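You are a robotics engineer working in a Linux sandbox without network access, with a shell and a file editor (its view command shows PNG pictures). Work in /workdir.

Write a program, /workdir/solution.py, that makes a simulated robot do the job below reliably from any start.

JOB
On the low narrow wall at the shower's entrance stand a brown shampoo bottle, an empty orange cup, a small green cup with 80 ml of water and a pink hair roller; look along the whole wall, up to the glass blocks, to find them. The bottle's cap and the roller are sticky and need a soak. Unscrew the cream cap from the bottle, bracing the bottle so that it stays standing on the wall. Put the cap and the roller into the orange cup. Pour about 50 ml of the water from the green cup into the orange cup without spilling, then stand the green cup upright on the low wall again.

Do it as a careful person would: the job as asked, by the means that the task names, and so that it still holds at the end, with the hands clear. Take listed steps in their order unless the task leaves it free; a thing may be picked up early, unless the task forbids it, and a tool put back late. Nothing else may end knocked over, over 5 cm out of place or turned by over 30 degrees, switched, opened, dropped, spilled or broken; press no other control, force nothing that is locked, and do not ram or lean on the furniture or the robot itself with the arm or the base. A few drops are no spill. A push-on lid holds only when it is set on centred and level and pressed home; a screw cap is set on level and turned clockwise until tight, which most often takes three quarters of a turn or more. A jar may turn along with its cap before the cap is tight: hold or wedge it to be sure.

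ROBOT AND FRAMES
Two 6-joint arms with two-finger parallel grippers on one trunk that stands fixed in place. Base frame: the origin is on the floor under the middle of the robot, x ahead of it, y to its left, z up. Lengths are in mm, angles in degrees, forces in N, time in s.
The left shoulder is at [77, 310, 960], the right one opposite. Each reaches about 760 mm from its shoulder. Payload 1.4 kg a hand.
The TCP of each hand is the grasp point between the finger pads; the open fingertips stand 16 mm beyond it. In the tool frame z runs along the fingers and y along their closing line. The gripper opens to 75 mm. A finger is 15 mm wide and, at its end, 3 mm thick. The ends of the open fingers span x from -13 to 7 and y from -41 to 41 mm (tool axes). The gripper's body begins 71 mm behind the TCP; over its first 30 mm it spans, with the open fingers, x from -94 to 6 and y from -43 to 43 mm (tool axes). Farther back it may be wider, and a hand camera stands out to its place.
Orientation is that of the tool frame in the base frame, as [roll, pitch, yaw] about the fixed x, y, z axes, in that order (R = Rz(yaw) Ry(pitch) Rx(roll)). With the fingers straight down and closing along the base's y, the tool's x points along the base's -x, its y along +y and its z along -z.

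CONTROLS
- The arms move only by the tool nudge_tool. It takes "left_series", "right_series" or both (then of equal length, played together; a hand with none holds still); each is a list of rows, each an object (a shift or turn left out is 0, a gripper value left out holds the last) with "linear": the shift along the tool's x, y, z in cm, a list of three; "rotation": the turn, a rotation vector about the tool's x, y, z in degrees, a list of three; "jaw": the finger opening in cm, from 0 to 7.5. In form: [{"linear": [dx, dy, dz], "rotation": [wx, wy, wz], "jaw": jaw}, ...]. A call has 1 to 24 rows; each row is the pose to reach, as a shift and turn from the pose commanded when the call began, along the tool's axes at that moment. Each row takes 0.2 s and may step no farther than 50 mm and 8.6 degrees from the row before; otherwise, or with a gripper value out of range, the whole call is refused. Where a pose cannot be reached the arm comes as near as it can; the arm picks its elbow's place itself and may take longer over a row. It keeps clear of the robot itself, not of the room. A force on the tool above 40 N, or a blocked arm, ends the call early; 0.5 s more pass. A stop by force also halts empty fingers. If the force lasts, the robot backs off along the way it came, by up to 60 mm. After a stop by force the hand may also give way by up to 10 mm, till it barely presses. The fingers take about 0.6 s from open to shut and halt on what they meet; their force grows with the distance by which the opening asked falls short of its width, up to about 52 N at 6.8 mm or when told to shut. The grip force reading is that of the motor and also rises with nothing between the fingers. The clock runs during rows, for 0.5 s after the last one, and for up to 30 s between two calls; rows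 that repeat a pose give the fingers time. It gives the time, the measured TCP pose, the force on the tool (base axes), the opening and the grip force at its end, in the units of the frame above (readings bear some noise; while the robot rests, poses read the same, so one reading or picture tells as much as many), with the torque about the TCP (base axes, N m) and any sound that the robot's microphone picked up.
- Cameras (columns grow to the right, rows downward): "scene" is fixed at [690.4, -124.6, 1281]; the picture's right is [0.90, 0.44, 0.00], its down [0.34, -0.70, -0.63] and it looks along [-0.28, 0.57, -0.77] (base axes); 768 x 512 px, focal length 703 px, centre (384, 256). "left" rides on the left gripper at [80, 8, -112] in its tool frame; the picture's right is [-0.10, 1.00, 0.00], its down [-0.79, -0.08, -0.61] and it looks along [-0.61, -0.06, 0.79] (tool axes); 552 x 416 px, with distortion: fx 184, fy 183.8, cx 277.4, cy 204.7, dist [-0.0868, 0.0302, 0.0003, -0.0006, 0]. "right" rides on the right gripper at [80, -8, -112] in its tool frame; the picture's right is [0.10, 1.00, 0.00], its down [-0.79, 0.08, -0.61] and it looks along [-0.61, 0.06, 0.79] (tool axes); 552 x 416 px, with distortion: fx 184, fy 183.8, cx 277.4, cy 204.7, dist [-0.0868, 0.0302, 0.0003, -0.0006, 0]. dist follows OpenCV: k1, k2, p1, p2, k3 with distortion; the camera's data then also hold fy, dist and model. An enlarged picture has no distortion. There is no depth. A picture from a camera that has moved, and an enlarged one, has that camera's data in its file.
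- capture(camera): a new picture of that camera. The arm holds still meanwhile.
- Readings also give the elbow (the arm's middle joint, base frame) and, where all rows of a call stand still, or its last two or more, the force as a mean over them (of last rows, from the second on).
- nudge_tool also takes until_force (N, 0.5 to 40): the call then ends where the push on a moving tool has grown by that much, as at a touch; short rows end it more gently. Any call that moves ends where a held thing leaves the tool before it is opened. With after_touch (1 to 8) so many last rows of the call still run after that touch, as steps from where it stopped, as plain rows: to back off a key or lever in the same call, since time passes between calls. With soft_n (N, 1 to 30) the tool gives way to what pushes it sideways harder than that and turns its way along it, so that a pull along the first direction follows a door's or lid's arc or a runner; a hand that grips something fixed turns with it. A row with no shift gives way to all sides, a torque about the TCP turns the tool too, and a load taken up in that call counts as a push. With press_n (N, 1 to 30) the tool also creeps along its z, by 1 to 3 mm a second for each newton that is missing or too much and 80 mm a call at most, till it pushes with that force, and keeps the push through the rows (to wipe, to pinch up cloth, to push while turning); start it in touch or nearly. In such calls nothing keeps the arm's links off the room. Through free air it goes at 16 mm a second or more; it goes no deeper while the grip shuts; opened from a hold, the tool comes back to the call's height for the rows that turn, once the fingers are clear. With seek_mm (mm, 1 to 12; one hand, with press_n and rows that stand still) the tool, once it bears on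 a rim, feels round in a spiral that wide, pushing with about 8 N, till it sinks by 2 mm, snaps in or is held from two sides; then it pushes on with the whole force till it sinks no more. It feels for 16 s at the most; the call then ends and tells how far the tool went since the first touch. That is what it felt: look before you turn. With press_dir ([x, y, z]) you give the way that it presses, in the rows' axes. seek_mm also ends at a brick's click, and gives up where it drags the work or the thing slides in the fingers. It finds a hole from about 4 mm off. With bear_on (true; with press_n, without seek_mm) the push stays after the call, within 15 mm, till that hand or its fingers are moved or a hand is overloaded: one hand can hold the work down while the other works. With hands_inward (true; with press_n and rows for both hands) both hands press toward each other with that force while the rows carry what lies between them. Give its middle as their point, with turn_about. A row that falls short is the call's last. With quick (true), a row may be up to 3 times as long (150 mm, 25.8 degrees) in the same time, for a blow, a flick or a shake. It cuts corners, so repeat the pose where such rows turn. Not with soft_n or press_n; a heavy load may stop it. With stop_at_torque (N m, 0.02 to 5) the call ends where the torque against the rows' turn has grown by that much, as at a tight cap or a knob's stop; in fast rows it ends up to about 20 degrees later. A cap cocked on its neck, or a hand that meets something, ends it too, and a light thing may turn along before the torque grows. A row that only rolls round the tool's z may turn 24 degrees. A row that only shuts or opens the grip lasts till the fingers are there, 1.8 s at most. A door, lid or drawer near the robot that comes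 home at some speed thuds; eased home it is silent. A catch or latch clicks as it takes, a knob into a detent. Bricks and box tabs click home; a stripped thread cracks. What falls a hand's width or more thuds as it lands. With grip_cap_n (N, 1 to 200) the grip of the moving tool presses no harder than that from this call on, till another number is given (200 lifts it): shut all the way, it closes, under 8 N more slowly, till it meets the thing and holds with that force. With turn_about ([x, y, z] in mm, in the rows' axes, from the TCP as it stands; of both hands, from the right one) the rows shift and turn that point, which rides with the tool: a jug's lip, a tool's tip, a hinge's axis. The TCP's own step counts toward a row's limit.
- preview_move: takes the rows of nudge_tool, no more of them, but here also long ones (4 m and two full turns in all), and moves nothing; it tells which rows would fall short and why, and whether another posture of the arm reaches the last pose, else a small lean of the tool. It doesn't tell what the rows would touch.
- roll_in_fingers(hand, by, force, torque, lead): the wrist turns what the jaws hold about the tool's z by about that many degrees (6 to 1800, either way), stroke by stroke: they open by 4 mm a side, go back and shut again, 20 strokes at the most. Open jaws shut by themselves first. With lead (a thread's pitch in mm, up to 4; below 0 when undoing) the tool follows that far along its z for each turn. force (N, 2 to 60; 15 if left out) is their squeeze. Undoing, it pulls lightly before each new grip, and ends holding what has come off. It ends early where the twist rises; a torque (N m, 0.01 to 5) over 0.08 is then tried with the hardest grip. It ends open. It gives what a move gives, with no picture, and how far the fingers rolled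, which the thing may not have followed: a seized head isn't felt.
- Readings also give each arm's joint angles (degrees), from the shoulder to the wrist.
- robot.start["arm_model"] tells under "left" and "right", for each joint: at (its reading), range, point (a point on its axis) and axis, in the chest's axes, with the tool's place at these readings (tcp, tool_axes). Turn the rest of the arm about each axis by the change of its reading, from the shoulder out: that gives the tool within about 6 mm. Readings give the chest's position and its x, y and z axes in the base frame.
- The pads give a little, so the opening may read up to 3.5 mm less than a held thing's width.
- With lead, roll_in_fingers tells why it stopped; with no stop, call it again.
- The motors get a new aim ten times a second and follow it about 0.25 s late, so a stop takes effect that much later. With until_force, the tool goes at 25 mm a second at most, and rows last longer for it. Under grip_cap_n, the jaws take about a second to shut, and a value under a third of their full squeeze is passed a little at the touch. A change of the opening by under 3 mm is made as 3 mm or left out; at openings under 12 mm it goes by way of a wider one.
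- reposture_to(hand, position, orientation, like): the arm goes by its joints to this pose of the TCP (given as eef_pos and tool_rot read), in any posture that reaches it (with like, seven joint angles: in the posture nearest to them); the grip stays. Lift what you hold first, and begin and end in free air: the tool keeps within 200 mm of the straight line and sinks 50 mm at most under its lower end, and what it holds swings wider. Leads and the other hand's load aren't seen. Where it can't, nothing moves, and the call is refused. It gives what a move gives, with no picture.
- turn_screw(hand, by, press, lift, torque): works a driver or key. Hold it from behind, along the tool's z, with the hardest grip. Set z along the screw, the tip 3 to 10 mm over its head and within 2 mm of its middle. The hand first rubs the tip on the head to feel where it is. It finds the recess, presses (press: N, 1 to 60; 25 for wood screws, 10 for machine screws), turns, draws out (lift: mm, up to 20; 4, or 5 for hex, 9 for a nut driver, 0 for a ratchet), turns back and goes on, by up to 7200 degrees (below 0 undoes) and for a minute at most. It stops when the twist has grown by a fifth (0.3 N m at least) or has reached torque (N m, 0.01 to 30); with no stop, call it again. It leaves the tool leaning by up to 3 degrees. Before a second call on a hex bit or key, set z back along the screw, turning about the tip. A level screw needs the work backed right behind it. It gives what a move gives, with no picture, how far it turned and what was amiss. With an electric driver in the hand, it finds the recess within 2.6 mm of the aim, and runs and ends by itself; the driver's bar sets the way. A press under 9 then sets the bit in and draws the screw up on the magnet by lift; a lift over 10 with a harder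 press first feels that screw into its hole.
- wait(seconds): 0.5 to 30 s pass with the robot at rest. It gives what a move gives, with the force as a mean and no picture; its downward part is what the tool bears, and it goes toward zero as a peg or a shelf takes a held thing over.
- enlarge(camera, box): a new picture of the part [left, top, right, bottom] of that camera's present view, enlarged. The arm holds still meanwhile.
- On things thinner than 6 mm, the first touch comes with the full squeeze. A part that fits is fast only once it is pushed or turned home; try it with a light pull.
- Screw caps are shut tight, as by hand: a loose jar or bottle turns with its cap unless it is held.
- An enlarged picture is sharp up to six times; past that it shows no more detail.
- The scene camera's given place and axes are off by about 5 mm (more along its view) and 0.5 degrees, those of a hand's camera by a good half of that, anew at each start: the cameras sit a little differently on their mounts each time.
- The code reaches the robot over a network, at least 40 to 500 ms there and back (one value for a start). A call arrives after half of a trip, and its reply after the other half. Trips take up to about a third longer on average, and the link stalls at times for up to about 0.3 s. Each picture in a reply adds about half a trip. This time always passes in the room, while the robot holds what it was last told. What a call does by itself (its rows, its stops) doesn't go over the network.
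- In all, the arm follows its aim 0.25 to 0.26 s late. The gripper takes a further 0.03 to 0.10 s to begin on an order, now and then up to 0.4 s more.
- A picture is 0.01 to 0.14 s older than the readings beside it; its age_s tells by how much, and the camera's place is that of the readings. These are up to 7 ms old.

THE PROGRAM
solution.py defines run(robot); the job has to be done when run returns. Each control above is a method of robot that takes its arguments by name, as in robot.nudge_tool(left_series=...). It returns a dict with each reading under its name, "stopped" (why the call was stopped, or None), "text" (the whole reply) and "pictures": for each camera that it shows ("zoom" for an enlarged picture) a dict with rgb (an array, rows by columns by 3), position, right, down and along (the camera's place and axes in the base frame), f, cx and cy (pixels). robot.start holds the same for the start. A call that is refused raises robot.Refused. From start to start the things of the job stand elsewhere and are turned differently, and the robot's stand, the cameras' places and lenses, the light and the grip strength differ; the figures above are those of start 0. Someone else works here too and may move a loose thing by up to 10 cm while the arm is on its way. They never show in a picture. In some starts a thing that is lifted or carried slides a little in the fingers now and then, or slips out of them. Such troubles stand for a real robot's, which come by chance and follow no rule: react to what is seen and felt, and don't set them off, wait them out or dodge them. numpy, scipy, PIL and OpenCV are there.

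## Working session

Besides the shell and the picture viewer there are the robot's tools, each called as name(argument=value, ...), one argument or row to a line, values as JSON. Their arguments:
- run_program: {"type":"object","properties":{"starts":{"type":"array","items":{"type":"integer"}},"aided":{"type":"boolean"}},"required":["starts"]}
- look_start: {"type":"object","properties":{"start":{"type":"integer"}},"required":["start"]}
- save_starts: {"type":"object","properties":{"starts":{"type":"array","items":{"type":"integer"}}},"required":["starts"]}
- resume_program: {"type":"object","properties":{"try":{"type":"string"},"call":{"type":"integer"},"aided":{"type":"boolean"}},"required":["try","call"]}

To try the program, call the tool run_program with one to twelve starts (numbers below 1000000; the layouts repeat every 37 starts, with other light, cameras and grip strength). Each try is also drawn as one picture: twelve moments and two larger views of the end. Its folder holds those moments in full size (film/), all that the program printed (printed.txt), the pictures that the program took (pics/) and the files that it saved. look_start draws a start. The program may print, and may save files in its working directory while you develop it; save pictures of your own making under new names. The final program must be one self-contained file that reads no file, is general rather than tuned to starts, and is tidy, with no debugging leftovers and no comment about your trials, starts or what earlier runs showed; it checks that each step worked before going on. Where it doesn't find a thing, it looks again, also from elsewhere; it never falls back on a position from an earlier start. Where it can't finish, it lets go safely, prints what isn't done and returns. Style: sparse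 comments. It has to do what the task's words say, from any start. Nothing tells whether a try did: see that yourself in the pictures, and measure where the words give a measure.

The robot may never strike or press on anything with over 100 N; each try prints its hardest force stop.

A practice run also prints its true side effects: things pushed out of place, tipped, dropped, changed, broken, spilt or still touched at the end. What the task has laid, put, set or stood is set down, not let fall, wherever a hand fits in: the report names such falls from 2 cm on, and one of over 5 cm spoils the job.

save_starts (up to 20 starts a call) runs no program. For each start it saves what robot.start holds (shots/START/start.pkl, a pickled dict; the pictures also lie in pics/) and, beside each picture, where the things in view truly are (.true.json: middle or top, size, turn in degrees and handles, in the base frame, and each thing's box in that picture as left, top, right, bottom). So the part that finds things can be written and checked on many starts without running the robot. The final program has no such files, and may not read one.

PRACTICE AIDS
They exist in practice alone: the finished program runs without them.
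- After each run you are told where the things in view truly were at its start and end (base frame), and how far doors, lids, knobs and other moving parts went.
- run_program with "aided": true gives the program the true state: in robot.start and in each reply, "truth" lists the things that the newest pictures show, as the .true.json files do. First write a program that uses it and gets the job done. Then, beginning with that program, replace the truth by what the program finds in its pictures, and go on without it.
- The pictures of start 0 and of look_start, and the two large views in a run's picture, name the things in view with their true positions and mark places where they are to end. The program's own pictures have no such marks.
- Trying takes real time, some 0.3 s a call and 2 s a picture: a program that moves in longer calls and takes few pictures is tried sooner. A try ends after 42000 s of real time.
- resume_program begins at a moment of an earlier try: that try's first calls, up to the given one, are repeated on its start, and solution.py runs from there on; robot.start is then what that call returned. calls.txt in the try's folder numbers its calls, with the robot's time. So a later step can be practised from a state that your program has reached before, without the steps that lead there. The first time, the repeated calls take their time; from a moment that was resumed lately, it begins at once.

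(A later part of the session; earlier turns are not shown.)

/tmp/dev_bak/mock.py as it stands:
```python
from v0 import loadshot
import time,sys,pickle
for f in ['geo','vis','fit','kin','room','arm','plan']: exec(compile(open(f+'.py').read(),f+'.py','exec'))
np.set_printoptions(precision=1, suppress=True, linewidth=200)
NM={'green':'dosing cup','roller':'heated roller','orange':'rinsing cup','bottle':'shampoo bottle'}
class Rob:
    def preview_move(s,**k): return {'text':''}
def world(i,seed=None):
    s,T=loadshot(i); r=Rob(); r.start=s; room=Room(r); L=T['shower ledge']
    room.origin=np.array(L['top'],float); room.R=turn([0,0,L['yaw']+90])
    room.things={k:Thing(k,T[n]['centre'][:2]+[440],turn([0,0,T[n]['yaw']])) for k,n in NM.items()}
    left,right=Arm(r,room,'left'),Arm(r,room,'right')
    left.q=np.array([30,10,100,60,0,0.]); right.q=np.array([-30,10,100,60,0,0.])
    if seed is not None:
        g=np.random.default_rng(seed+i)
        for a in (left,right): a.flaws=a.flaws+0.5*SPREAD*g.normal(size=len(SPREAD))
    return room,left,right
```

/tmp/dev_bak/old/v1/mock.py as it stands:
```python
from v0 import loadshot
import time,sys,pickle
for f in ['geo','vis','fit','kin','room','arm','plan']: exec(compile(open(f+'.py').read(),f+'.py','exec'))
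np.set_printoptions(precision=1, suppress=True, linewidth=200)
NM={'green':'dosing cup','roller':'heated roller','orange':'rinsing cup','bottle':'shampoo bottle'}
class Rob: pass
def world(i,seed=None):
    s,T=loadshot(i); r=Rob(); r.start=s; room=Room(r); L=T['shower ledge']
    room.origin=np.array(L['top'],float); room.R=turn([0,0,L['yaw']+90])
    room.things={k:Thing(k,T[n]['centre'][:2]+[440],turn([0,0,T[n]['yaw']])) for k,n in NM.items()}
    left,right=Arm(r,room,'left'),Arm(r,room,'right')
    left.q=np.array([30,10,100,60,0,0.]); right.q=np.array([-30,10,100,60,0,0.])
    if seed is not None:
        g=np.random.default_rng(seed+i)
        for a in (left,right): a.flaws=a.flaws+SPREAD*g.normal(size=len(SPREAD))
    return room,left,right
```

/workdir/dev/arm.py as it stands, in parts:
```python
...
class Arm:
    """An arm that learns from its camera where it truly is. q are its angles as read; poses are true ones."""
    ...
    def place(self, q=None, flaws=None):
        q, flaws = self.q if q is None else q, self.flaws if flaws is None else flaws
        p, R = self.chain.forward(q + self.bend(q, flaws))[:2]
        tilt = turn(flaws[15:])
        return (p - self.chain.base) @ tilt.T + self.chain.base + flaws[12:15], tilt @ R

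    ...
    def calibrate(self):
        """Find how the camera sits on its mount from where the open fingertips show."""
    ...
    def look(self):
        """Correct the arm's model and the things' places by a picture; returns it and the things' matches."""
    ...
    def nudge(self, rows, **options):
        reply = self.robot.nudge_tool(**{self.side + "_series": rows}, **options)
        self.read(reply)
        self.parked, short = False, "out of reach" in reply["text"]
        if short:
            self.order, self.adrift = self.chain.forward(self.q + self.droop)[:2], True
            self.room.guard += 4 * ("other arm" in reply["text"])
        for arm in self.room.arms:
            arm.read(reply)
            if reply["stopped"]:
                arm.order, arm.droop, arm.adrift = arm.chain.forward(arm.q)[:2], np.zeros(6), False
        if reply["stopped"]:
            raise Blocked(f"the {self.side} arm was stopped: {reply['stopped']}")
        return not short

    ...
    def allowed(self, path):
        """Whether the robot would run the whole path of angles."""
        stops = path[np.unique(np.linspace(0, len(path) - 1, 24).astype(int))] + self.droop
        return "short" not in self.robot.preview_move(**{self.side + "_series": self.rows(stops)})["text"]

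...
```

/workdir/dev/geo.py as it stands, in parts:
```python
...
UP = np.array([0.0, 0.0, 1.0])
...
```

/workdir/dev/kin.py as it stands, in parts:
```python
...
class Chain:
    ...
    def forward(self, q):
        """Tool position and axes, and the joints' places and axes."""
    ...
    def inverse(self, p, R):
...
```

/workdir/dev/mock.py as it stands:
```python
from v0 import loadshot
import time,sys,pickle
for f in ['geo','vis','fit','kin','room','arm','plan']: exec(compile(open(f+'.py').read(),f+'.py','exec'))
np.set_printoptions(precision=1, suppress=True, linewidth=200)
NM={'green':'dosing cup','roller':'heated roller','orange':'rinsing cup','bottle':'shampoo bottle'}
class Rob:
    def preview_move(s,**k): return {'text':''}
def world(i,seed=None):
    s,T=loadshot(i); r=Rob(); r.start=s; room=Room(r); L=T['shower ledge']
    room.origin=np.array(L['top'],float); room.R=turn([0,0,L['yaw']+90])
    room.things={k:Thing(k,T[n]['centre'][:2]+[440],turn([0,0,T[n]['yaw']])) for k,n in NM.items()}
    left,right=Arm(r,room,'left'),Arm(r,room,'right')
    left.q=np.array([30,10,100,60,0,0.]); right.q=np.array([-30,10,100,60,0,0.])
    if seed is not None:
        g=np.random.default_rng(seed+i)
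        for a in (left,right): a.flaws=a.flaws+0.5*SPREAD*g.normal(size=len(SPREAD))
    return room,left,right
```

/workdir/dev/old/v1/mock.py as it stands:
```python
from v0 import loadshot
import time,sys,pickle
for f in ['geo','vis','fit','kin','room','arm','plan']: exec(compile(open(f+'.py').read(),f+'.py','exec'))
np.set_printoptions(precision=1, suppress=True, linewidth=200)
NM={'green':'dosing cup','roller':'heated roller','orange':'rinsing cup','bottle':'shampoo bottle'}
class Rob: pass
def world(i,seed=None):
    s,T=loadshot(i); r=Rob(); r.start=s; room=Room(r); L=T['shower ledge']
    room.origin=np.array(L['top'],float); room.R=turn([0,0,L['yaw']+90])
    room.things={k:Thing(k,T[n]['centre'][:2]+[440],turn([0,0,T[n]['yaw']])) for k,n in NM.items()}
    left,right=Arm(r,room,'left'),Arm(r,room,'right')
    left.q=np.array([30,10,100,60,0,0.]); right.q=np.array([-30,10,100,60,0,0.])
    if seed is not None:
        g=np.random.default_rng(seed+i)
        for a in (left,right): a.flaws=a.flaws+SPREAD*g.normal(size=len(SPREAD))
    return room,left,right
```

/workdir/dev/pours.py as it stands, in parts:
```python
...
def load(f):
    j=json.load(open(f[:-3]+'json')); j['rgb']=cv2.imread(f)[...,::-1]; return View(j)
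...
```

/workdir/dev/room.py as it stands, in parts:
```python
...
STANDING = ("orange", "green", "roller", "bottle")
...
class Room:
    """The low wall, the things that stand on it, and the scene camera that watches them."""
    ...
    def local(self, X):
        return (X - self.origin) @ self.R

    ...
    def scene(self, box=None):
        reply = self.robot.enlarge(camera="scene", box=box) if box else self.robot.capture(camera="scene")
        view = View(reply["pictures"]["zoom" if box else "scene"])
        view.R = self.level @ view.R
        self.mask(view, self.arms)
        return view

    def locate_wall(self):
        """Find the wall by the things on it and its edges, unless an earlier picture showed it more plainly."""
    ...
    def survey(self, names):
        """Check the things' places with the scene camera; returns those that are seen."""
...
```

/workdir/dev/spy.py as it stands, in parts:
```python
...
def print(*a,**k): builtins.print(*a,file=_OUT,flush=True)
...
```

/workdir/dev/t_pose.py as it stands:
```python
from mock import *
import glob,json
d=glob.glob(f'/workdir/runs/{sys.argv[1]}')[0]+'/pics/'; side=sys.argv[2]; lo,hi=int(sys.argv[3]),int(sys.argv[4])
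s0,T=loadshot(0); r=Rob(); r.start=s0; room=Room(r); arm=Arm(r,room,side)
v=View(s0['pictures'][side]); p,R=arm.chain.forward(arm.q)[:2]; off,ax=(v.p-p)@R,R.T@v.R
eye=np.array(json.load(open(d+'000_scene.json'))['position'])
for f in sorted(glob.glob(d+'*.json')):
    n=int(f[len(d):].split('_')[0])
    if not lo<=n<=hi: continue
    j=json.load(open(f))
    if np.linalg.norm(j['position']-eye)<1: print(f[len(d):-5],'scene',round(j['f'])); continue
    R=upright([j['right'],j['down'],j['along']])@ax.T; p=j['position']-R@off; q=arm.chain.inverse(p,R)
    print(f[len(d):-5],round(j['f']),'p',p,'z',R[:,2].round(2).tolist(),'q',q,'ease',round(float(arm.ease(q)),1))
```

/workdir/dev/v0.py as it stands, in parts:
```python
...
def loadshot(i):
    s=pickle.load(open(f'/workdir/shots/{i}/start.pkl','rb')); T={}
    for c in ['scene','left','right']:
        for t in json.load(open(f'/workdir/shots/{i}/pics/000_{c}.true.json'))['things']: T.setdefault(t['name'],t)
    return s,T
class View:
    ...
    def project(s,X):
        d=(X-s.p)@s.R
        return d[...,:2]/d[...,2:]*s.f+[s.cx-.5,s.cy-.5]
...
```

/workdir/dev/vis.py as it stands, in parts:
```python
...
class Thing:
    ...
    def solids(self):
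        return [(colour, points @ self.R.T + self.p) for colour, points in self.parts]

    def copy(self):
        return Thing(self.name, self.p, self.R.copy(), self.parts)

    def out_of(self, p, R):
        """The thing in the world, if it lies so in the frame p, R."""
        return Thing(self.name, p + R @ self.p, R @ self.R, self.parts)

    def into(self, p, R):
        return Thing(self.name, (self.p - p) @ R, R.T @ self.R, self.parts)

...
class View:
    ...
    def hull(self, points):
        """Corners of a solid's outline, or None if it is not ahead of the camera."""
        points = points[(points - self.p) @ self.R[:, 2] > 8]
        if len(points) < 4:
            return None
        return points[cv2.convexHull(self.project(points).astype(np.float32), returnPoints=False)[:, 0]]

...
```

View /tmp/p.png

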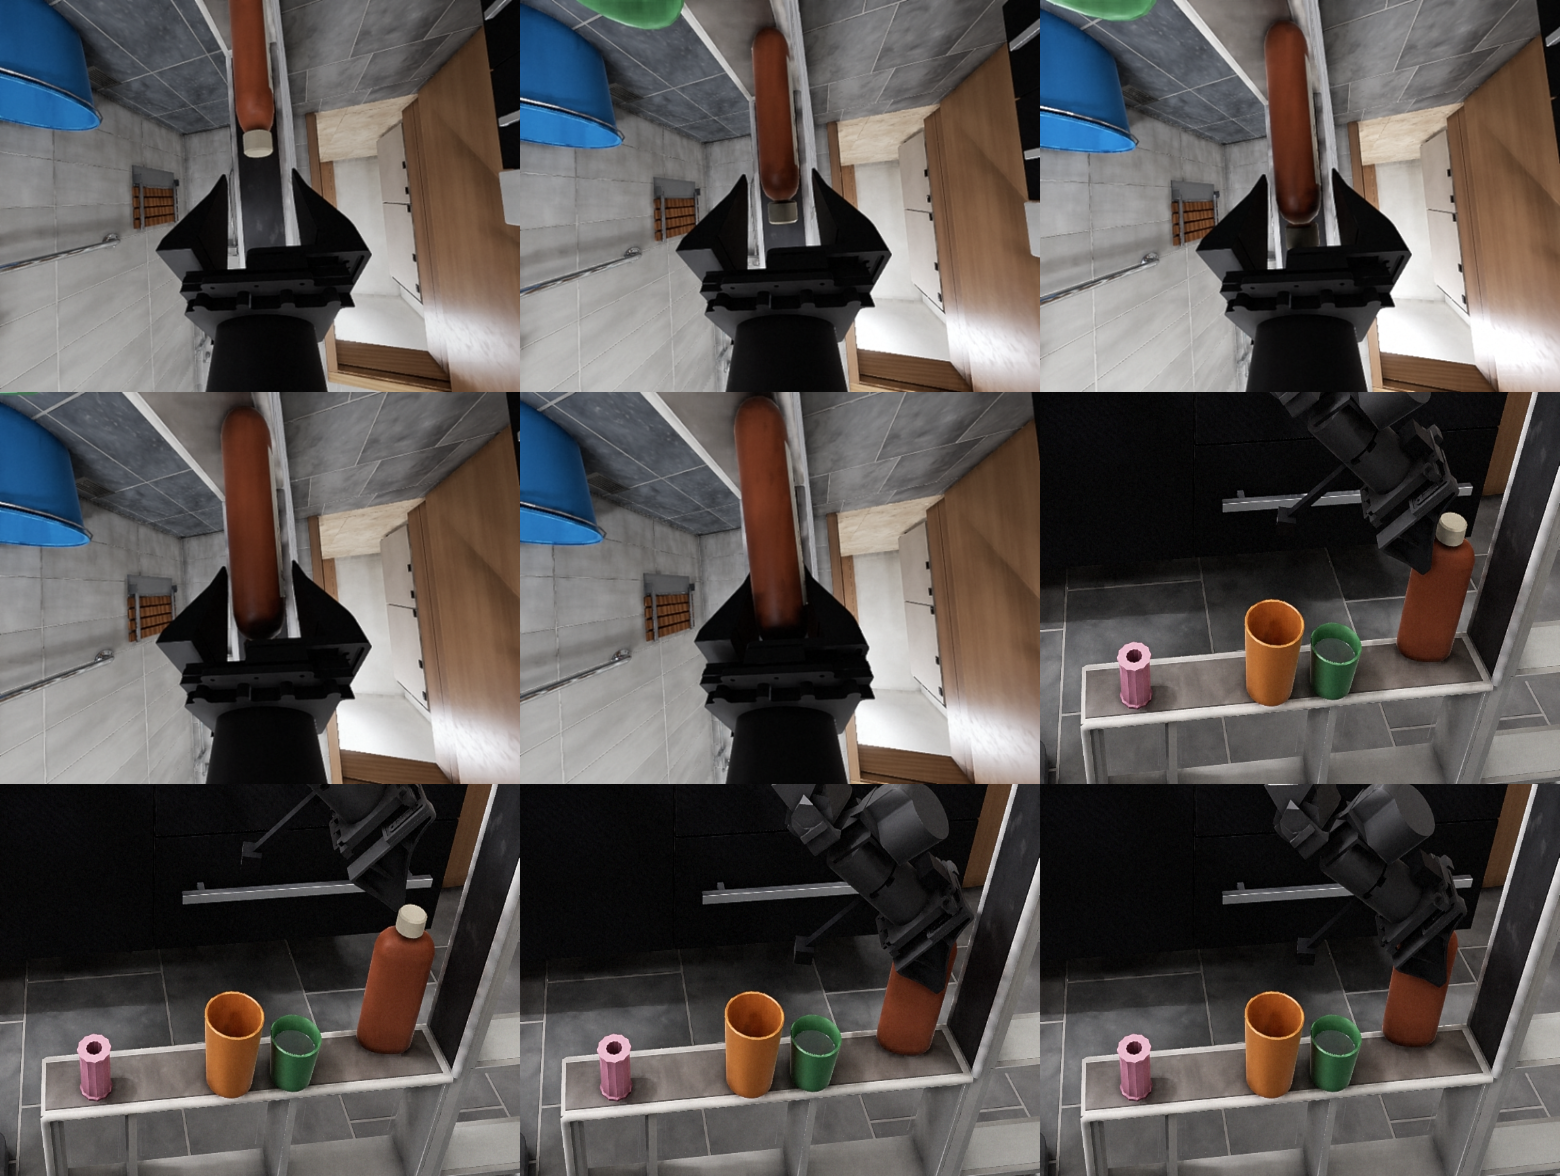

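```bash
cd /workdir/dev; cat > t_276.py <<'E'
from mock import *
import glob,json
def pic(f):
    j=json.load(open(f[:-3]+'json')); j['rgb']=cv2.imread(f)[...,::-1]; return j
s0,T=loadshot(0)
d='/workdir/runs/061_start276/pics/'
eye=np.array(json.load(open(d+'000_scene.json'))['position'])
zs=sorted(glob.glob(d+'*zoom.png')); sc=sorted(glob.glob(d+'*scene.png'))
class Rb:
    start=s0; cur=None
    def capture(s,camera): return {'pictures':{'scene':pic(sc[-1])}}
    def enlarge(s,**k): return {'pictures':{'zoom':pic(s.cur)}}
r=Rb(); room=Room(r); room.locate_wall()
js=[json.load(open(f[:-3]+'json')) for f in zs]
scz=[f for f,j in zip(zs,js) if np.linalg.norm(j['position']-eye)<1]
r.cur=scz[1]; room.survey(STANDING); print({k:t.p for k,t in room.things.items()},room.origin)
arms={}
for side in 'right','left':
    arm=Arm(r,room,side); room.arms=[]
    v=View(s0['pictures'][side]); p,R=arm.chain.forward(arm.q)[:2]; arms[side]=arm,(v.p-p)@R,R.T@v.R
hand=[(f,j) for f,j in zip(zs,js) if np.linalg.norm(j['position']-eye)>1]
ims=[]
for n,(f,j) in enumerate(hand):
    side=(['right']*2+['left']*2+['right']*4+['left']*99)[n]; arm,off,ax=arms[side]; k=int(f[len(d):][:3])
    v=View(pic(f)); R=v.R@ax.T; arm.q=arm.chain.inverse(v.p-R@off,R); r.cur=f
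    if j['f']>300: arm.calibrate(); continue
    if k in (82,84,86): room.things.pop('orange',None); continue
    if k>100: arm.opening=60
    if k==133:
        arm.opening=40; arm.held=room.things.pop('bottle').into(*arm.place()); arm.held.p[1]=0; arm.load=.28; print('held',arm.held.p)
    view,m=arm.look(); b=room.things.get('bottle') or arm.held.out_of(*arm.place()); p,R=arm.place()
    print(k,side,{a:(round(x.share,2),x.hits) for a,x in m.items()},'bottle',b.p,room.local(b.p),b.R[:,2].round(2).tolist(),'tcp-b',p-b.p,'in tool',(b.p+114*UP-p)@R,R[:,2].round(2).tolist(),arm.held_match)
    if k>=113:
        im=view.raw[...,::-1].copy()
        for _,P in b.solids(): cv2.polylines(im,[view.project(view.hull(P)).round().astype(np.int32)],True,(0,255,0),1)
        ims.append(cv2.resize(im[:330,130:390],None,fx=2,fy=2))
cv2.imwrite('/tmp/p.png',np.hstack(ims))
E
python3 t_276.py
```

```text
{'orange': array([475.8, 252.8, 440. ]), 'green': array([558.7, 324.6, 440. ]), 'roller': array([383.8, 160. , 440. ]), 'bottle': array([626.7, 444.6, 440. ])} [511.7 298.3 440. ]
4 right {'orange': (1.0, 30), 'green': (0.81, 17), 'roller': (1.0, 21), 'bottle': (0.96, 43)} bottle [628.2 444.4 440. ] [185.7  20.9   0. ] [0.0, 0.0, 1.0] tcp-b [-361.9 -444.5  429.1] in tool [-336.2  458.5  323.3] [0.03, -0.01, -1.0] None
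9 left {'orange': (1.0, 23), 'green': (0.74, 25), 'roller': (1.0, 22), 'bottle': (0.75, 30)} bottle [628.2 444.4 440. ] [185.7  20.9   0. ] [0.0, 0.0, 1.0] tcp-b [-304.8  -70.2  436.2] in tool [-310.4   69.2  317. ] [-0.02, 0.03, -1.0] None
22 right {'orange': (1.0, 52), 'green': (0.85, 28), 'roller': (1.0, 34), 'bottle': (0.95, 53)} bottle [628.2 444.6 440. ] [185.8  21.1   0. ] [0.0, 0.0, 1.0] tcp-b [-292.1 -322.3  244.6] in tool [-187.4 -311.3  272.4] [0.19, 0.29, -0.94] None
28 right {'orange': (0.99, 75), 'green': (0.62, 28), 'roller': (1.0, 48), 'bottle': (0.79, 52)} bottle [630.5 441.9 440. ] [185.5  17.5   0. ] [0.0, 0.0, 1.0] tcp-b [-202.3 -222.8  250.3] in tool [-31.2 149.  293.2] [0.53, 0.36, -0.76] None
40 left {'orange': (1.0, 64), 'green': (0.64, 48), 'roller': (1.0, 36), 'bottle': (0.67, 38)} bottle [630.5 442.6 440. ] [186.  18.   0.] [-0.0, 0.0, 1.0] tcp-b [-286.6 -244.6  248.3] in tool [  3.5 373.9 142.1] [0.25, -0.23, -0.94] None
45 left {'orange': (0.96, 43), 'green': (0.79, 48), 'roller': (1.0, 27), 'bottle': (0.81, 78)} bottle [628.5 443.8 440. ] [185.5  20.4   0. ] [-0.0, 0.0, 1.0] tcp-b [-153.6 -190.5  289.5] in tool [ -9.5 243.8 176.5] [0.01, -0.0, -1.0] None
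51 left {'orange': (1.0, 54), 'green': (0.93, 74), 'roller': (1.0, 16), 'bottle': (0.0, 0)} bottle [628.5 443.8 440. ] [185.5  20.4   0. ] [-0.0, 0.0, 1.0] tcp-b [-153.  -188.4  223.6] in tool [187.6 153.2 110.7] [-0.0, 0.01, -1.0] None
60 left {'orange': (0.96, 74), 'green': (0.86, 133), 'roller': (1.0, 3), 'bottle': (0.0, 0)} bottle [628.5 443.8 440. ] [185.5  20.4   0. ] [-0.0, 0.0, 1.0] tcp-b [-154.4 -190.8  134.6] in tool [191.6 153.5  20.2] [0.0, -0.0, -1.0] None
65 left {'orange': (0.97, 71), 'green': (0.83, 135), 'roller': (0.0, 0), 'bottle': (0.0, 0)} bottle [628.5 443.8 440. ] [185.5  20.4   0. ] [-0.0, 0.0, 1.0] tcp-b [-152.3 -190.6  105.6] in tool [190.6 152.2  -8.2] [0.0, 0.0, -1.0] None
71 left {'orange': (0.96, 70), 'green': (0.82, 129), 'roller': (0.0, 0), 'bottle': (0.0, 0)} bottle [628.5 443.8 440. ] [185.5  20.4   0. ] [-0.0, 0.0, 1.0] tcp-b [-152.3 -191.4   80.7] in tool [191.8 151.8 -33. ] [0.0, -0.0, -1.0] None
96 left {'green': (0.94, 108), 'roller': (0.0, 0), 'bottle': (0.0, 0)} bottle [628.5 443.8 440. ] [185.5  20.4   0. ] [-0.0, 0.0, 1.0] tcp-b [-129.2 -169.3  132.8] in tool [169.3 129.4  17.8] [-0.01, 0.0, -1.0] None
104 left {'green': (0.0, 0), 'roller': (0.0, 0), 'bottle': (0.77, 80)} bottle [628.  444.3 440. ] [185.5  21.    0. ] [-0.0, 0.0, 1.0] tcp-b [-34.6 -23.6 224.5] in tool [ 58.  -0. 103.] [0.63, 0.43, -0.64] None
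110 left {'green': (1.0, 21), 'roller': (0.0, 0), 'bottle': (0.72, 98)} bottle [627.1 443.6 440. ] [184.4  21.1   0. ] [-0.0, 0.0, 1.0] tcp-b [-34.6 -23.2 149.7] in tool [ 0.6 -0.3 54.9] [0.63, 0.43, -0.64] None
113 left {'green': (0.0, 0), 'roller': (0.0, 0), 'bottle': (0.51, 64)} bottle [627.3 442.7 440. ] [183.9  20.4  -0. ] [-0.0, 0.0, 1.0] tcp-b [-16.1  -9.8 129.9] in tool [ 0.1 -1.  24.6] [0.63, 0.44, -0.64] None
120 left {'green': (0.0, 0), 'roller': (0.0, 0), 'bottle': (0.55, 49)} bottle [628.5 441.  440. ] [183.5  18.3  -0. ] [-0.0, 0.0, 1.0] tcp-b [ -0.9   0.1 114.1] in tool [-0.3 -0.5  0.6] [0.63, 0.43, -0.64] None
held [88.4  0.  63.3]
133 left {'green': (0.0, 0), 'roller': (0.0, 0)} bottle [633.8 442.2 428.2] [188.1  15.4 -11.8] [0.06, 0.06, 1.0] tcp-b [ -1.6   5.3 120.3] in tool [ 5.9 -5.3  2.6] [0.63, 0.45, -0.63] Match(share=0.5902777777777778, hits=85, total=144)
```

View /tmp/p.png

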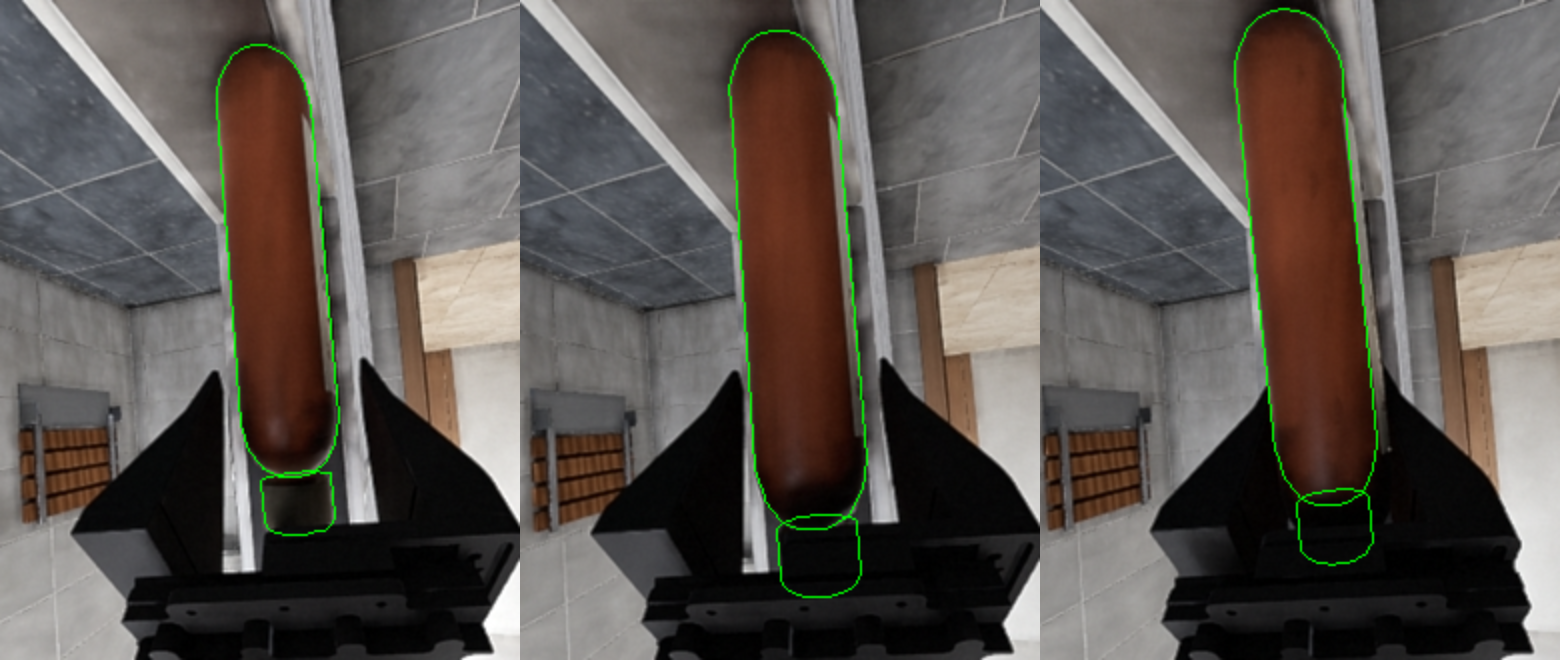

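```bash
cd /workdir/runs/061_start260; awk '$2>300 && $2<400 {printf "%s:%s:%s ", $1,$2,$4}' calls.txt | sed 's/nudge_tool/n/g; s/enlarge/E/g; s/preview_move/pv/g' | fold -w 220; echo; cd ../../dev; python3 t_pose.py 061_start260 left 240 340
```

```text
178:302.2:n 179:303.2:n 180:304.3:n 181:305.3:n 182:306.3:n 183:306.4:E 184:308.6:n 185:309.6:n 186:310.6:n 187:311.7:n 188:312.7:n 189:314.1:n 190:316.3:n 191:316.5:pv 192:318.7:n 193:318.8:E 194:319.4:E 195:321.7:n 196
:321.9:pv 197:325.5:n 198:329.2:n 199:329.3:E 200:329.7:E 201:330.2:pv 202:333.4:n 203:333.5:E 204:335.0:n 205:335.1:E 206:337.5:n 207:337.6:E 208:339.8:n 209:340.8:n 210:341.8:n 211:342.8:n 212:343.8:n 213:343.9:E 214:3
45.5:n 215:348.1:n 216:349.9:n 217:350.9:n 218:351.9:n 219:353.0:n 220:354.0:n 221:354.1:E 222:354.6:E 223:355.6:pv 224:358.7:n 225:360.3:wait 226:360.4:E 227:362.3:n 228:362.8:pv 229:367.0:n 230:371.2:n 231:371.3:E 232:
371.7:pv 233:375.7:n 234:379.8:n 235:379.9:E 236:380.3:E 237:380.8:pv 238:384.8:n 239:388.8:n 240:389.0:pv 241:392.8:n 242:396.6:n 243:396.7:E 244:397.2:E 245:397.6:pv 
240_zoom 173 p [364.5   4.1 548.7] z [-0.23, -0.2, -0.95] q [-43.   82.7  73.2  26.3 -17.6  86.1] ease 31.9
242_zoom 173 p [359.5  -2.9 517.5] z [-0.23, -0.19, -0.95] q [-44.2  89.4  66.8  25.7 -17.5  84.9] ease 28.6
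248_zoom 173 p [355.3  -7.7 494.6] z [-0.23, -0.19, -0.95] q [-45.2  94.7  60.9  26.2 -17.2  83.7] ease 23.3
257_zoom 173 p [359.2  -9.9 503.2] z [-0.23, -0.2, -0.95] q [-44.9  93.2  61.8  26.5 -17.6  83.8] ease 24.8
258_zoom scene 998
262_zoom scene 998
268_zoom scene 998
272_zoom 173 p [337.3   2.3 628.8] z [-0.06, -0.01, -1.0] q [-50.4  69.7  80.1  31.8  -3.   47.9] ease 42.4
273_zoom 647 p [337.3   2.2 628.8] z [-0.06, -0.01, -1.0] q [-50.4  69.7  80.1  31.8  -3.   47.9] ease 42.4
281_zoom 173 p [410.4  44.  640.8] z [0.11, 0.05, -0.99] q [-37.7  71.3  72.5  33.    6.   -7.4] ease 37.7
282_zoom 684 p [410.4  43.9 640.7] z [0.11, 0.05, -0.99] q [-37.7  71.3  72.5  33.    6.   -7.4] ease 37.7
286_zoom scene 998
290_zoom 173 p [298.2 299.2 724.5] z [0.14, -0.29, -0.95] q [  3.7  24.8 145.1   2.9 -17.5  53.6] ease 21.4
297_zoom 173 p [340.  211.6 708.6] z [-0.03, 0.44, -0.9] q [-31.7  40.5 126.4  29.1  21.  162.6] ease -44.6
304_zoom 173 p [302.5 183.8 719.2] z [0.14, -0.26, -0.95] q [-28.6  25.9 148.4  -9.1  -9.4  71.9] ease 26.6
310_zoom 173 p [288.8  84.9 744.1] z [0.24, 0.36, -0.9] q [ -54.4   32.   126.9   30.9   23.8 -170.9] ease -52.9
317_zoom 173 p [354.8 310.5 723.6] z [-0.06, -0.01, -1.0] q [ -1.4  40.9 114.7  28.   -0.7  26.7] ease 50.4
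320_zoom 173 p [305.8  76.1 720.3] z [0.18, -0.23, -0.96] q [-41.3  34.9 126.7   1.7  -2.8   2.5] ease 20.2
326_zoom 173 p [346.7 -27.5 698.1] z [0.09, 0.4, -0.91] q [ -53.1   63.2   74.6   58.7   18.1 -152.8] ease -34.8
328_zoom scene 998
331_zoom scene 998
335_zoom 173 p [340.5  -0.4 628.3] z [-0.06, -0.01, -1.0] q [-50.3  70.8  77.9  33.4  -3.1  48.4] ease 41.9
336_zoom 641 p [340.3  -1.1 628.3] z [-0.06, -0.01, -1.0] q [-50.4  70.8  77.8  33.4  -3.   48.3] ease 41.9
```

```bash
cd /workdir/runs/061_start260/pics; python3 -c "
import cv2,numpy as np
L=lambda n:cv2.resize(cv2.imread(f'{n:03d}_zoom.png'),(520,392))
cv2.imwrite('/tmp/p.png',np.vstack([np.hstack([L(n) for n in r]) for r in ((242,248,257),(258,262,272))]))"; ls ../film; python3 - <<'E'
import json
for n in (258,262): print(json.load(open(f'/workdir/runs/061_start260/pics/{n}_zoom.json')))
E
```

```text
00_0s.png
01_25s.png
02_69s.png
03_103s.png
04_153s.png
05_221s.png
06_348s.png
07_486s.png
08_637s.png
09_744s.png
10_873s.png
11_977s.png
{'position': [850.4, 6.5, 1126.6], 'right': [0.2772, 0.9608, 0.0], 'down': [0.6203, -0.1789, -0.7637], 'along': [-0.7338, 0.2117, -0.6456], 'f': 997.6, 'cx': 369.1, 'cy': 150.3, 'age_s': 0.131}
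{'position': [850.4, 6.5, 1126.6], 'right': [0.2772, 0.9608, 0.0], 'down': [0.6203, -0.1789, -0.7637], 'along': [-0.7338, 0.2117, -0.6456], 'f': 997.6, 'cx': 369.1, 'cy': 150.3, 'age_s': 0.139}
```

View /tmp/p.png

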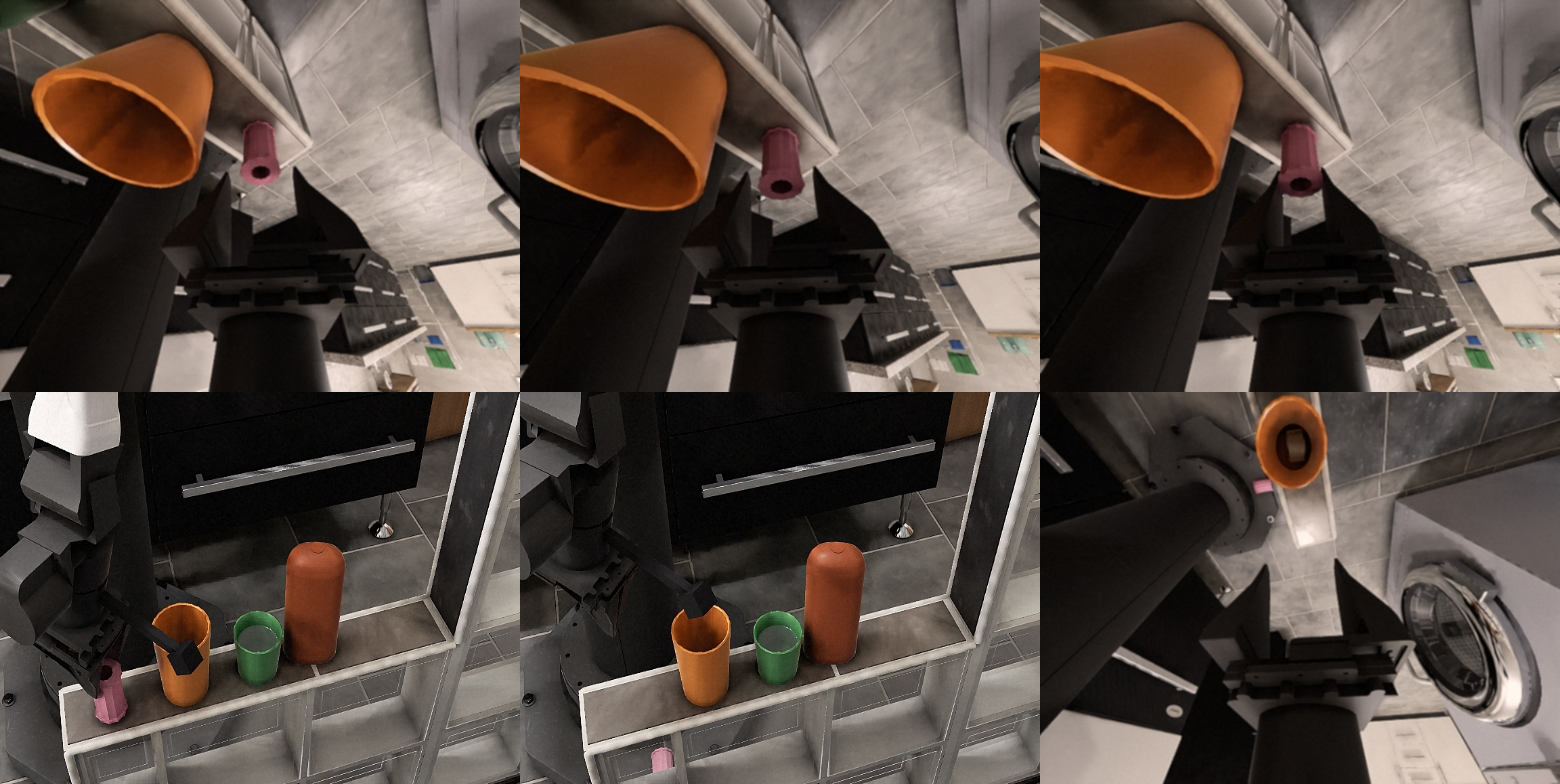

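```bash
cd /workdir/runs; grep -H -E "left the tool|slipped" */printed.txt | cut -c1-190; ls -d 04* 05* 06* | wc -l; ls */trace.txt 2>/dev/null | wc -l; cat ../dev/spy.py | head -70
```

```text
014_start16/printed.txt:<run_path>.Trouble: the right arm was stopped: stopped in row 5 (right hand): the held thing left the tool; the commanded pose is now the measured one
038_start0/printed.txt:182 Trouble: the left arm was stopped: stopped in row 2 (left hand): the held thing left the tool; the commanded p
044_start52/printed.txt:430 Trouble: the left arm was stopped: stopped in row 8 (left hand): the held thing left the tool; the commanded p
044_start56/printed.txt:344 Trouble: the left arm was stopped: stopped in row 5 (left hand): the held thing left the tool; the commanded p
053_start0/printed.txt:199 Blocked: the left arm was stopped: stopped in row 17 (left hand): the held thing left the tool; the commanded 
053_start17/printed.txt:115 Blocked: the left arm was stopped: stopped in row 10 (left hand): the held thing left the tool; the commanded 
060_start222/printed.txt:Blocked: the left arm was stopped: stopped in row 7 (left hand): the held thing left the tool; the commanded pose is now the measured one
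061_start260/printed.txt:Blocked: the left arm was stopped: stopped in row 7 (left hand): the held thing left the tool; the commanded pose is now the measured one
90
108


import pickle, time, traceback, sys
np.set_printoptions(precision=1, suppress=True, linewidth=200)
NM={'green':'dosing cup','roller':'heated roller','orange':'rinsing cup','bottle':'shampoo bottle','cap':'shampoo bottle cap'}
class Spy:
    def __init__(s,robot):
        s.r=robot; s.start=robot.start; s.Refused=robot.Refused; s.log=[]; s.truth={}; s.note(robot.start); s.t=0
    def note(s,o):
        for t in o.get('truth',[]) or []: s.truth[t['name']]=t
        if 't' in o: s.t=o['t']
    def __getattr__(s,name):
        def call(**kw):
            o=getattr(s.r,name)(**kw); s.note(o)
            e=dict(o)
            if e.get('pictures'): e['pictures']={k:{**p,'rgb':cv2.imencode('.png',p['rgb'])[1]} for k,p in e['pictures'].items()}
            s.log.append((name,kw,e))
            if o.get('stopped') or 'short' in o.get('text','') or 'sound' in o.get('text','') or 'heard' in o.get('text',''): print('  !!',len(s.log),name,o.get('stopped'),[l for l in o['text'].split('\n') if 'short' in l or 'sound' in l or 'heard' in l])
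            return o
        return call
    def T(s,k):
        t=s.truth.get(NM[k]); return t and f"{k}{[int(x) for x in t['centre']]} y{t['yaw']:.0f} t{t['tilt']}"+''.join(f' {a}={b}' for a,b in t.items() if a not in('name','centre','size','yaw','tilt','foot_top_z'))
    def save(s): pickle.dump((s.start,s.log),open('log.pkl','wb')); pickle.dump(VIEWS,open('views.pkl','wb'))
def trace(cls,name,show):
    f=getattr(cls,name)
    def g(self,*a,**k):
        t=time.process_time(); o=f(self,*a,**k); print(f'[{len(SPY.log)} {SPY.t:.0f}s cpu{time.process_time()-t:.1f}] {getattr(self,"side","")[:1]} {name}',show(self,o,*a,**k)); return o
    setattr(cls,name,g)
def _look(self,o):
    return (f'held {self.held_match.share:.2f}/{self.held_match.hits} {self.held.p} {self.held.R[:,2]*57.3} ' if self.held else '')+' '.join(f'{k[0]}{m.share:.2f}/{m.hits}' for k,m in o[1].items())+f' vague {self.vagueness():.1f}'
def overlay(self,view):
    VIEWS.append((len(SPY.log),view.p,view.R,np.packbits(view.free>0.5),[(t.name,t.p,t.R,len(t.parts)) for t in list(self.room.things.values())+([self.held.out_of(*self.place())] if self.held else [])]))
VIEWS=[]
_l=Arm.look
def look(self):
    a=self.place(); b={k:t.p for k,t in self.room.things.items()}; o=_l(self)
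    overlay(self,o[0]); print(f'[{len(SPY.log)} {SPY.t:.0f}s] {self.side[0]} look',_look(self,o),'jump',difference(self.place(),a),'things',' '.join(f'{np.linalg.norm(t.p-b[k]):.1f}' for k,t in self.room.things.items())); return o
Arm.look=look
import builtins
_OUT=open('trace.txt','w')
def print(*a,**k): builtins.print(*a,file=_OUT,flush=True)
trace(Arm,'calibrate',lambda s,o:(s.mount,round(s.mount_match,2)))
trace(Arm,'travel',lambda s,o,goal,*a,**k:f'q {goal[o].round()} err {np.round(s.q-goal[o],2).tolist()}')
trace(Arm,'line',lambda s,o,p,R,**k:f'{p} miss {difference(s.place(),(p,R))}')
_s=Arm.send
def send(self,goals):
    _s(self,goals); m=self.place()[0]-self.place(goals[-1])[0]
    if np.linalg.norm(m)>11 and sys._getframe(1).f_code.co_name=='follow': print(f'[{len(SPY.log)}] MISS',m)
Arm.send=send
trace(Arm,'relax',lambda s,o:f'by {sys._getframe(2).f_code.co_name}')
trace(Arm,'back_off',lambda s,o:s.place()[0])
trace(Arm,'anchor',lambda s,o:f'adrift {s.adrift}')
trace(Arm,'jaw',lambda s,o,*a:f'{a} {o}')
trace(Job,'survey',lambda s,o,names:f'unseen {set(names)-o[0] or ""} moved {o[1] or ""}')
def spied(body):
    def run(robot):
        global SPY
        SPY=Spy(robot)
        try: body(SPY)
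        except Exception: print(traceback.format_exc()); builtins.print(traceback.format_exc()[-500:])
        finally: SPY.save()
    return run
import io,os
class _P(pickle.Pickler):
    def persistent_id(s,o):
        if isinstance(o,Spy): return 'robot'
        if isinstance(o,type) and o.__module__==__name__: return o.__name__
class _U(pickle.Unpickler):
    def persistent_load(s,i): return SPY if i=='robot' else globals()[i]
def checkpoint(job):
```

```bash
cd /workdir/runs; for d in 038_start0 044_start52 044_start56 053_start0 053_start17; do echo "=== $d"; cat $d/printed.txt | cut -c1-150 | head -8; n=$(grep -n "left the tool" $d/trace.txt | head -1 | cut -d: -f1); sed -n "$((n-8)),$((n+3))p" $d/trace.txt | cut -c1-210; done
```

```text
=== 038_start0
97 Trouble: moved: roller
182 Trouble: the left arm was stopped: stopped in row 2 (left hand): the held thing left the tool; the commanded p
493 Trouble: the roller does not show in the orange cup
518 Trouble: something holds the left arm back
545 Trouble: something holds the left arm back
572 Trouble: something holds the left arm back
599 Trouble: something holds the left arm back
626 Trouble: something holds the left arm back
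[161 234s cpu0.0] l line [627.8 428.9 655.4] miss [-0.8  1.  -0.7 -0.   0.  -0. ] F [-8.3 -0.7  4.3]
[162 234s] l look r0.00/0 b0.99/111 g0.00/0 o0.00/0 vague 1.5 jump [ 0.5 -0.1  0.5 -0.  -0.1 -0.1] things 0.0 0.5 0.0 0.0
[167 241s cpu0.0] l line [644.9 443.5 636.1] miss [-1.1  1.5 -0.3 -0.   0.4  0.1] F [0.9 0.9 0.6]
[168 241s] l look r0.00/0 b0.98/111 g0.00/0 o0.00/0 vague 1.4 jump [-0.1  0.1 -0.4  0.  -0.   0.1] things 0.0 0.2 0.0 0.0
[173 247s cpu0.0] l line [659.6 456.1 620. ] miss [ 0.1  1.4  1.8  0.1 -0.3  0.1] F [11.4  1.7 -6.7]
[174 247s] l look r0.00/0 b0.96/108 g0.00/0 o0.00/0 vague 1.3 jump [-0.2  0.   0.   0.   0.   0.1] things 0.0 0.5 0.0 0.0
[177 251s cpu0.0] l line [660.  456.4 620. ] miss [-0.   0.1 -0.5 -0.  -0.  -0.1] F [-7.2 -0.7  4.2]
[178 253s cpu0.0] l jaw (0, 45) 29.7
  !! 182 nudge_tool stopped in row 2 (left hand): the held thing left the tool; the commanded pose is now the measured one []
Trouble: the left arm was stopped: stopped in row 2 (left hand): the held thing left the tool; the commanded pose is now the measured one
[184 260s cpu0.2]  survey unseen  moved 
[185 262s cpu0.0] l jaw (52,) 52.6
=== 044_start52
49 Trouble: moved: roller
ml 61.1
430 Trouble: the left arm was stopped: stopped in row 8 (left hand): the held thing left the tool; the commanded p
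514 Trouble: not found: green
596 Trouble: not found: green
678 Trouble: not found: green
760 Trouble: not found: green
842 Trouble: not found: green
[422 662s cpu0.0] l line [366.7 132.2 486. ] miss [ 0.1  0.8 -0.4 -0.1  0.1  0.2]
[423 662s] l look o1.00/14 g0.86/69 b0.00/0 vague 1.3 jump [-0.1 -0.   0.2 -0.   0.   0. ] things 0.0 0.5 0.0
[424 664s cpu0.0] l line [366.6 131.7 486. ] miss [-0.6  0.4 -0.5 -0.   0.2  0.2]
[425 667s cpu0.0] l jaw (0, 20) 57.4
[427 670s cpu0.0] l line [365.9 132.4 491.4] miss [-1.   0.3  0.2  0.1  0.3  0.1]
[428 670s] l look held 0.95/94 [30.   0.7 35.1] [-35.6   0.  -44.9] o0.86/19 b0.00/0 vague 1.3 jump [-0.1 -0.5 -0.5 -0.1  0.  -0. ] things 0.0 0.0
CK 428 after pick
[428 670s cpu2.0]  pick green l58/250/50 green[360, 130, 476] y77 t0
  !! 430 nudge_tool stopped in row 8 (left hand): the held thing left the tool; the commanded pose is now the measured one ['heard: thud, thud']
Trouble: the left arm was stopped: stopped in row 8 (left hand): the held thing left the tool; the commanded pose is now the measured one
[432 675s cpu0.2]  survey unseen  moved 
[433 677s cpu0.0] l jaw (60,) 59.4
=== 044_start56
344 Trouble: the left arm was stopped: stopped in row 5 (left hand): the held thing left the tool; the commanded p
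ml 61.6
ml 10.4
484 Done.
[332 538s cpu0.0] l jaw (0, 25) 65.4
[335 543s cpu0.0] l line [345.4 235.9 582.3] miss [ 0.5 -1.2  0.8 -0.2 -0.2 -0.3]
[336 543s] l look held 1.00/76 [-66.   -0.  121.7] [ 27.9  -0.2 -50.1] r1.00/20 o0.00/0 g0.89/8 vague 1.4 jump [-0.3  0.3 -0.1  0.   0.1  0.1] things 0.0 0.0 0.0
CK 336 after pick
[336 543s cpu1.5]  pick bottle l68/327/120 bottle[335, 232, 527] y-118 t1
[339 553s] l look held 0.96/67 [-72.2  -0.  130.7] [ 27.8   0.  -50.1] r0.00/0 o0.00/0 g0.00/0 vague 2.0 jump [ 0.7  0.5  0.7  0.3 -0.2 -0.1] things 0.0 0.0 0.0
[342 558s cpu0.0] l line [354.6 350.9 595.4] miss [-0.7  0.9 -0.4  0.2  0.2  0.2]
[343 558s] l look held 0.85/55 [-81.4  -0.  137.3] [ 27.3  -0.1 -50.4] r0.00/0 o0.00/0 g0.00/0 vague 2.2 jump [ 0.5  0.2  0.2  0.1 -0.2 -0. ] things 0.0 0.0 0.0
  !! 344 nudge_tool stopped in row 5 (left hand): the held thing left the tool; the commanded pose is now the measured one []
Trouble: the left arm was stopped: stopped in row 5 (left hand): the held thing left the tool; the commanded pose is now the measured one
[346 562s cpu0.2]  survey unseen  moved 
[347 565s cpu0.0] l jaw (75,) 74.7
=== 053_start0
199 [199 277s cpu0.0] l back_off [614.3 403.2 717.4]
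199 Blocked: the left arm was stopped: stopped in row 17 (left hand): the held thing left the tool; the commanded 
ml 60.6
ml 8.5
570 Done.
[189 259s] l look b0.95/108 g0.00/0 r0.00/0 o0.00/0 vague 1.3 jump [-0.3  0.1 -0.3  0.   0.   0. ] things 0.7 0.0 0.0 0.0
[190 261s cpu0.0] l line [659.5 455.7 620. ] miss [-0.3  0.4 -0.5 -0.1  0.   0. ]
[191 263s cpu0.0] l jaw (0, 45) 29.7
[196 269s cpu0.0] l line [658.1 455.6 624.2] miss [ 0.3  1.1  1.2 -0.1 -0.3  0.1]
[197 269s] l look held 0.89/101 [137.8  -0.2 115.7] [-44.1  -0.2 -36.5] g0.00/0 r0.00/0 o0.00/0 vague 1.8 jump [ 0.2  0.1  0.1  0.  -0.  -0. ] things 0.0 0.0 0.0
CK 197 after pick
[197 269s cpu1.6]  pick bottle l31h180/40/40 bottle[654, 463, 527] y-44 t0
[198 272s cpu0.0] l line [658.5 456.8 694.5] miss [-0.3 -0.9  1.6  0.1  0.  -0.1]
  !! 199 nudge_tool stopped in row 17 (left hand): the held thing left the tool; the commanded pose is now the measured one []
[199 277s cpu0.0] l back_off [614.3 403.2 717.4]
Blocked: the left arm was stopped: stopped in row 17 (left hand): the held thing left the tool; the commanded pose is now the measured one
[201 279s cpu0.2]  survey unseen  moved 
=== 053_start17
115 [115 173s cpu0.0] l back_off [595.5 407.7 736. ]
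115 Blocked: the left arm was stopped: stopped in row 10 (left hand): the held thing left the tool; the commanded 
142 Trouble: not found: bottle
170 Trouble: not found: bottle
198 Trouble: not found: bottle
226 Trouble: not found: bottle
254 Trouble: not found: bottle
282 Trouble: not found: bottle
[101 152s] l look g0.00/0 r0.00/0 b0.62/70 o0.00/0 vague 1.4 jump [-0.3 -0.2 -0.2 -0.1 -0.  -0. ] things 0.0 0.0 0.9 0.0
[106 158s cpu0.0] l line [632.1 447.6 620. ] miss [-1.4  0.7 -0.8 -0.1  0.2  0.2]
[107 159s cpu0.0] l jaw (0, 45) 29.9
[112 165s cpu0.0] l line [628.6 448.1 623.3] miss [-2.4 -1.9 -3.6 -0.2  0.8 -0.1]
[113 165s] l look held 0.60/68 [133.7   0.3 116.2] [-43.9  -0.2 -36.9] g0.00/0 r0.00/0 o0.00/0 vague 1.9 jump [ 0.1  0.2  0.1  0.1 -0.   0. ] things 0.0 0.0 0.0
CK 113 after pick
[113 165s cpu1.6]  pick bottle l31h180/10/40 bottle[623, 442, 523] y-147 t1
[114 170s cpu0.0] l line [626.2 446.5 723.8] miss [-2.5 -1.6 -2.4 -0.2  0.2 -0.1]
  !! 115 nudge_tool stopped in row 10 (left hand): the held thing left the tool; the commanded pose is now the measured one ['heard: thud, thud']
[115 173s cpu0.0] l back_off [595.5 407.7 736. ]
Blocked: the left arm was stopped: stopped in row 10 (left hand): the held thing left the tool; the commanded pose is now the measured one
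[117 175s cpu0.2]  survey unseen  moved 
```

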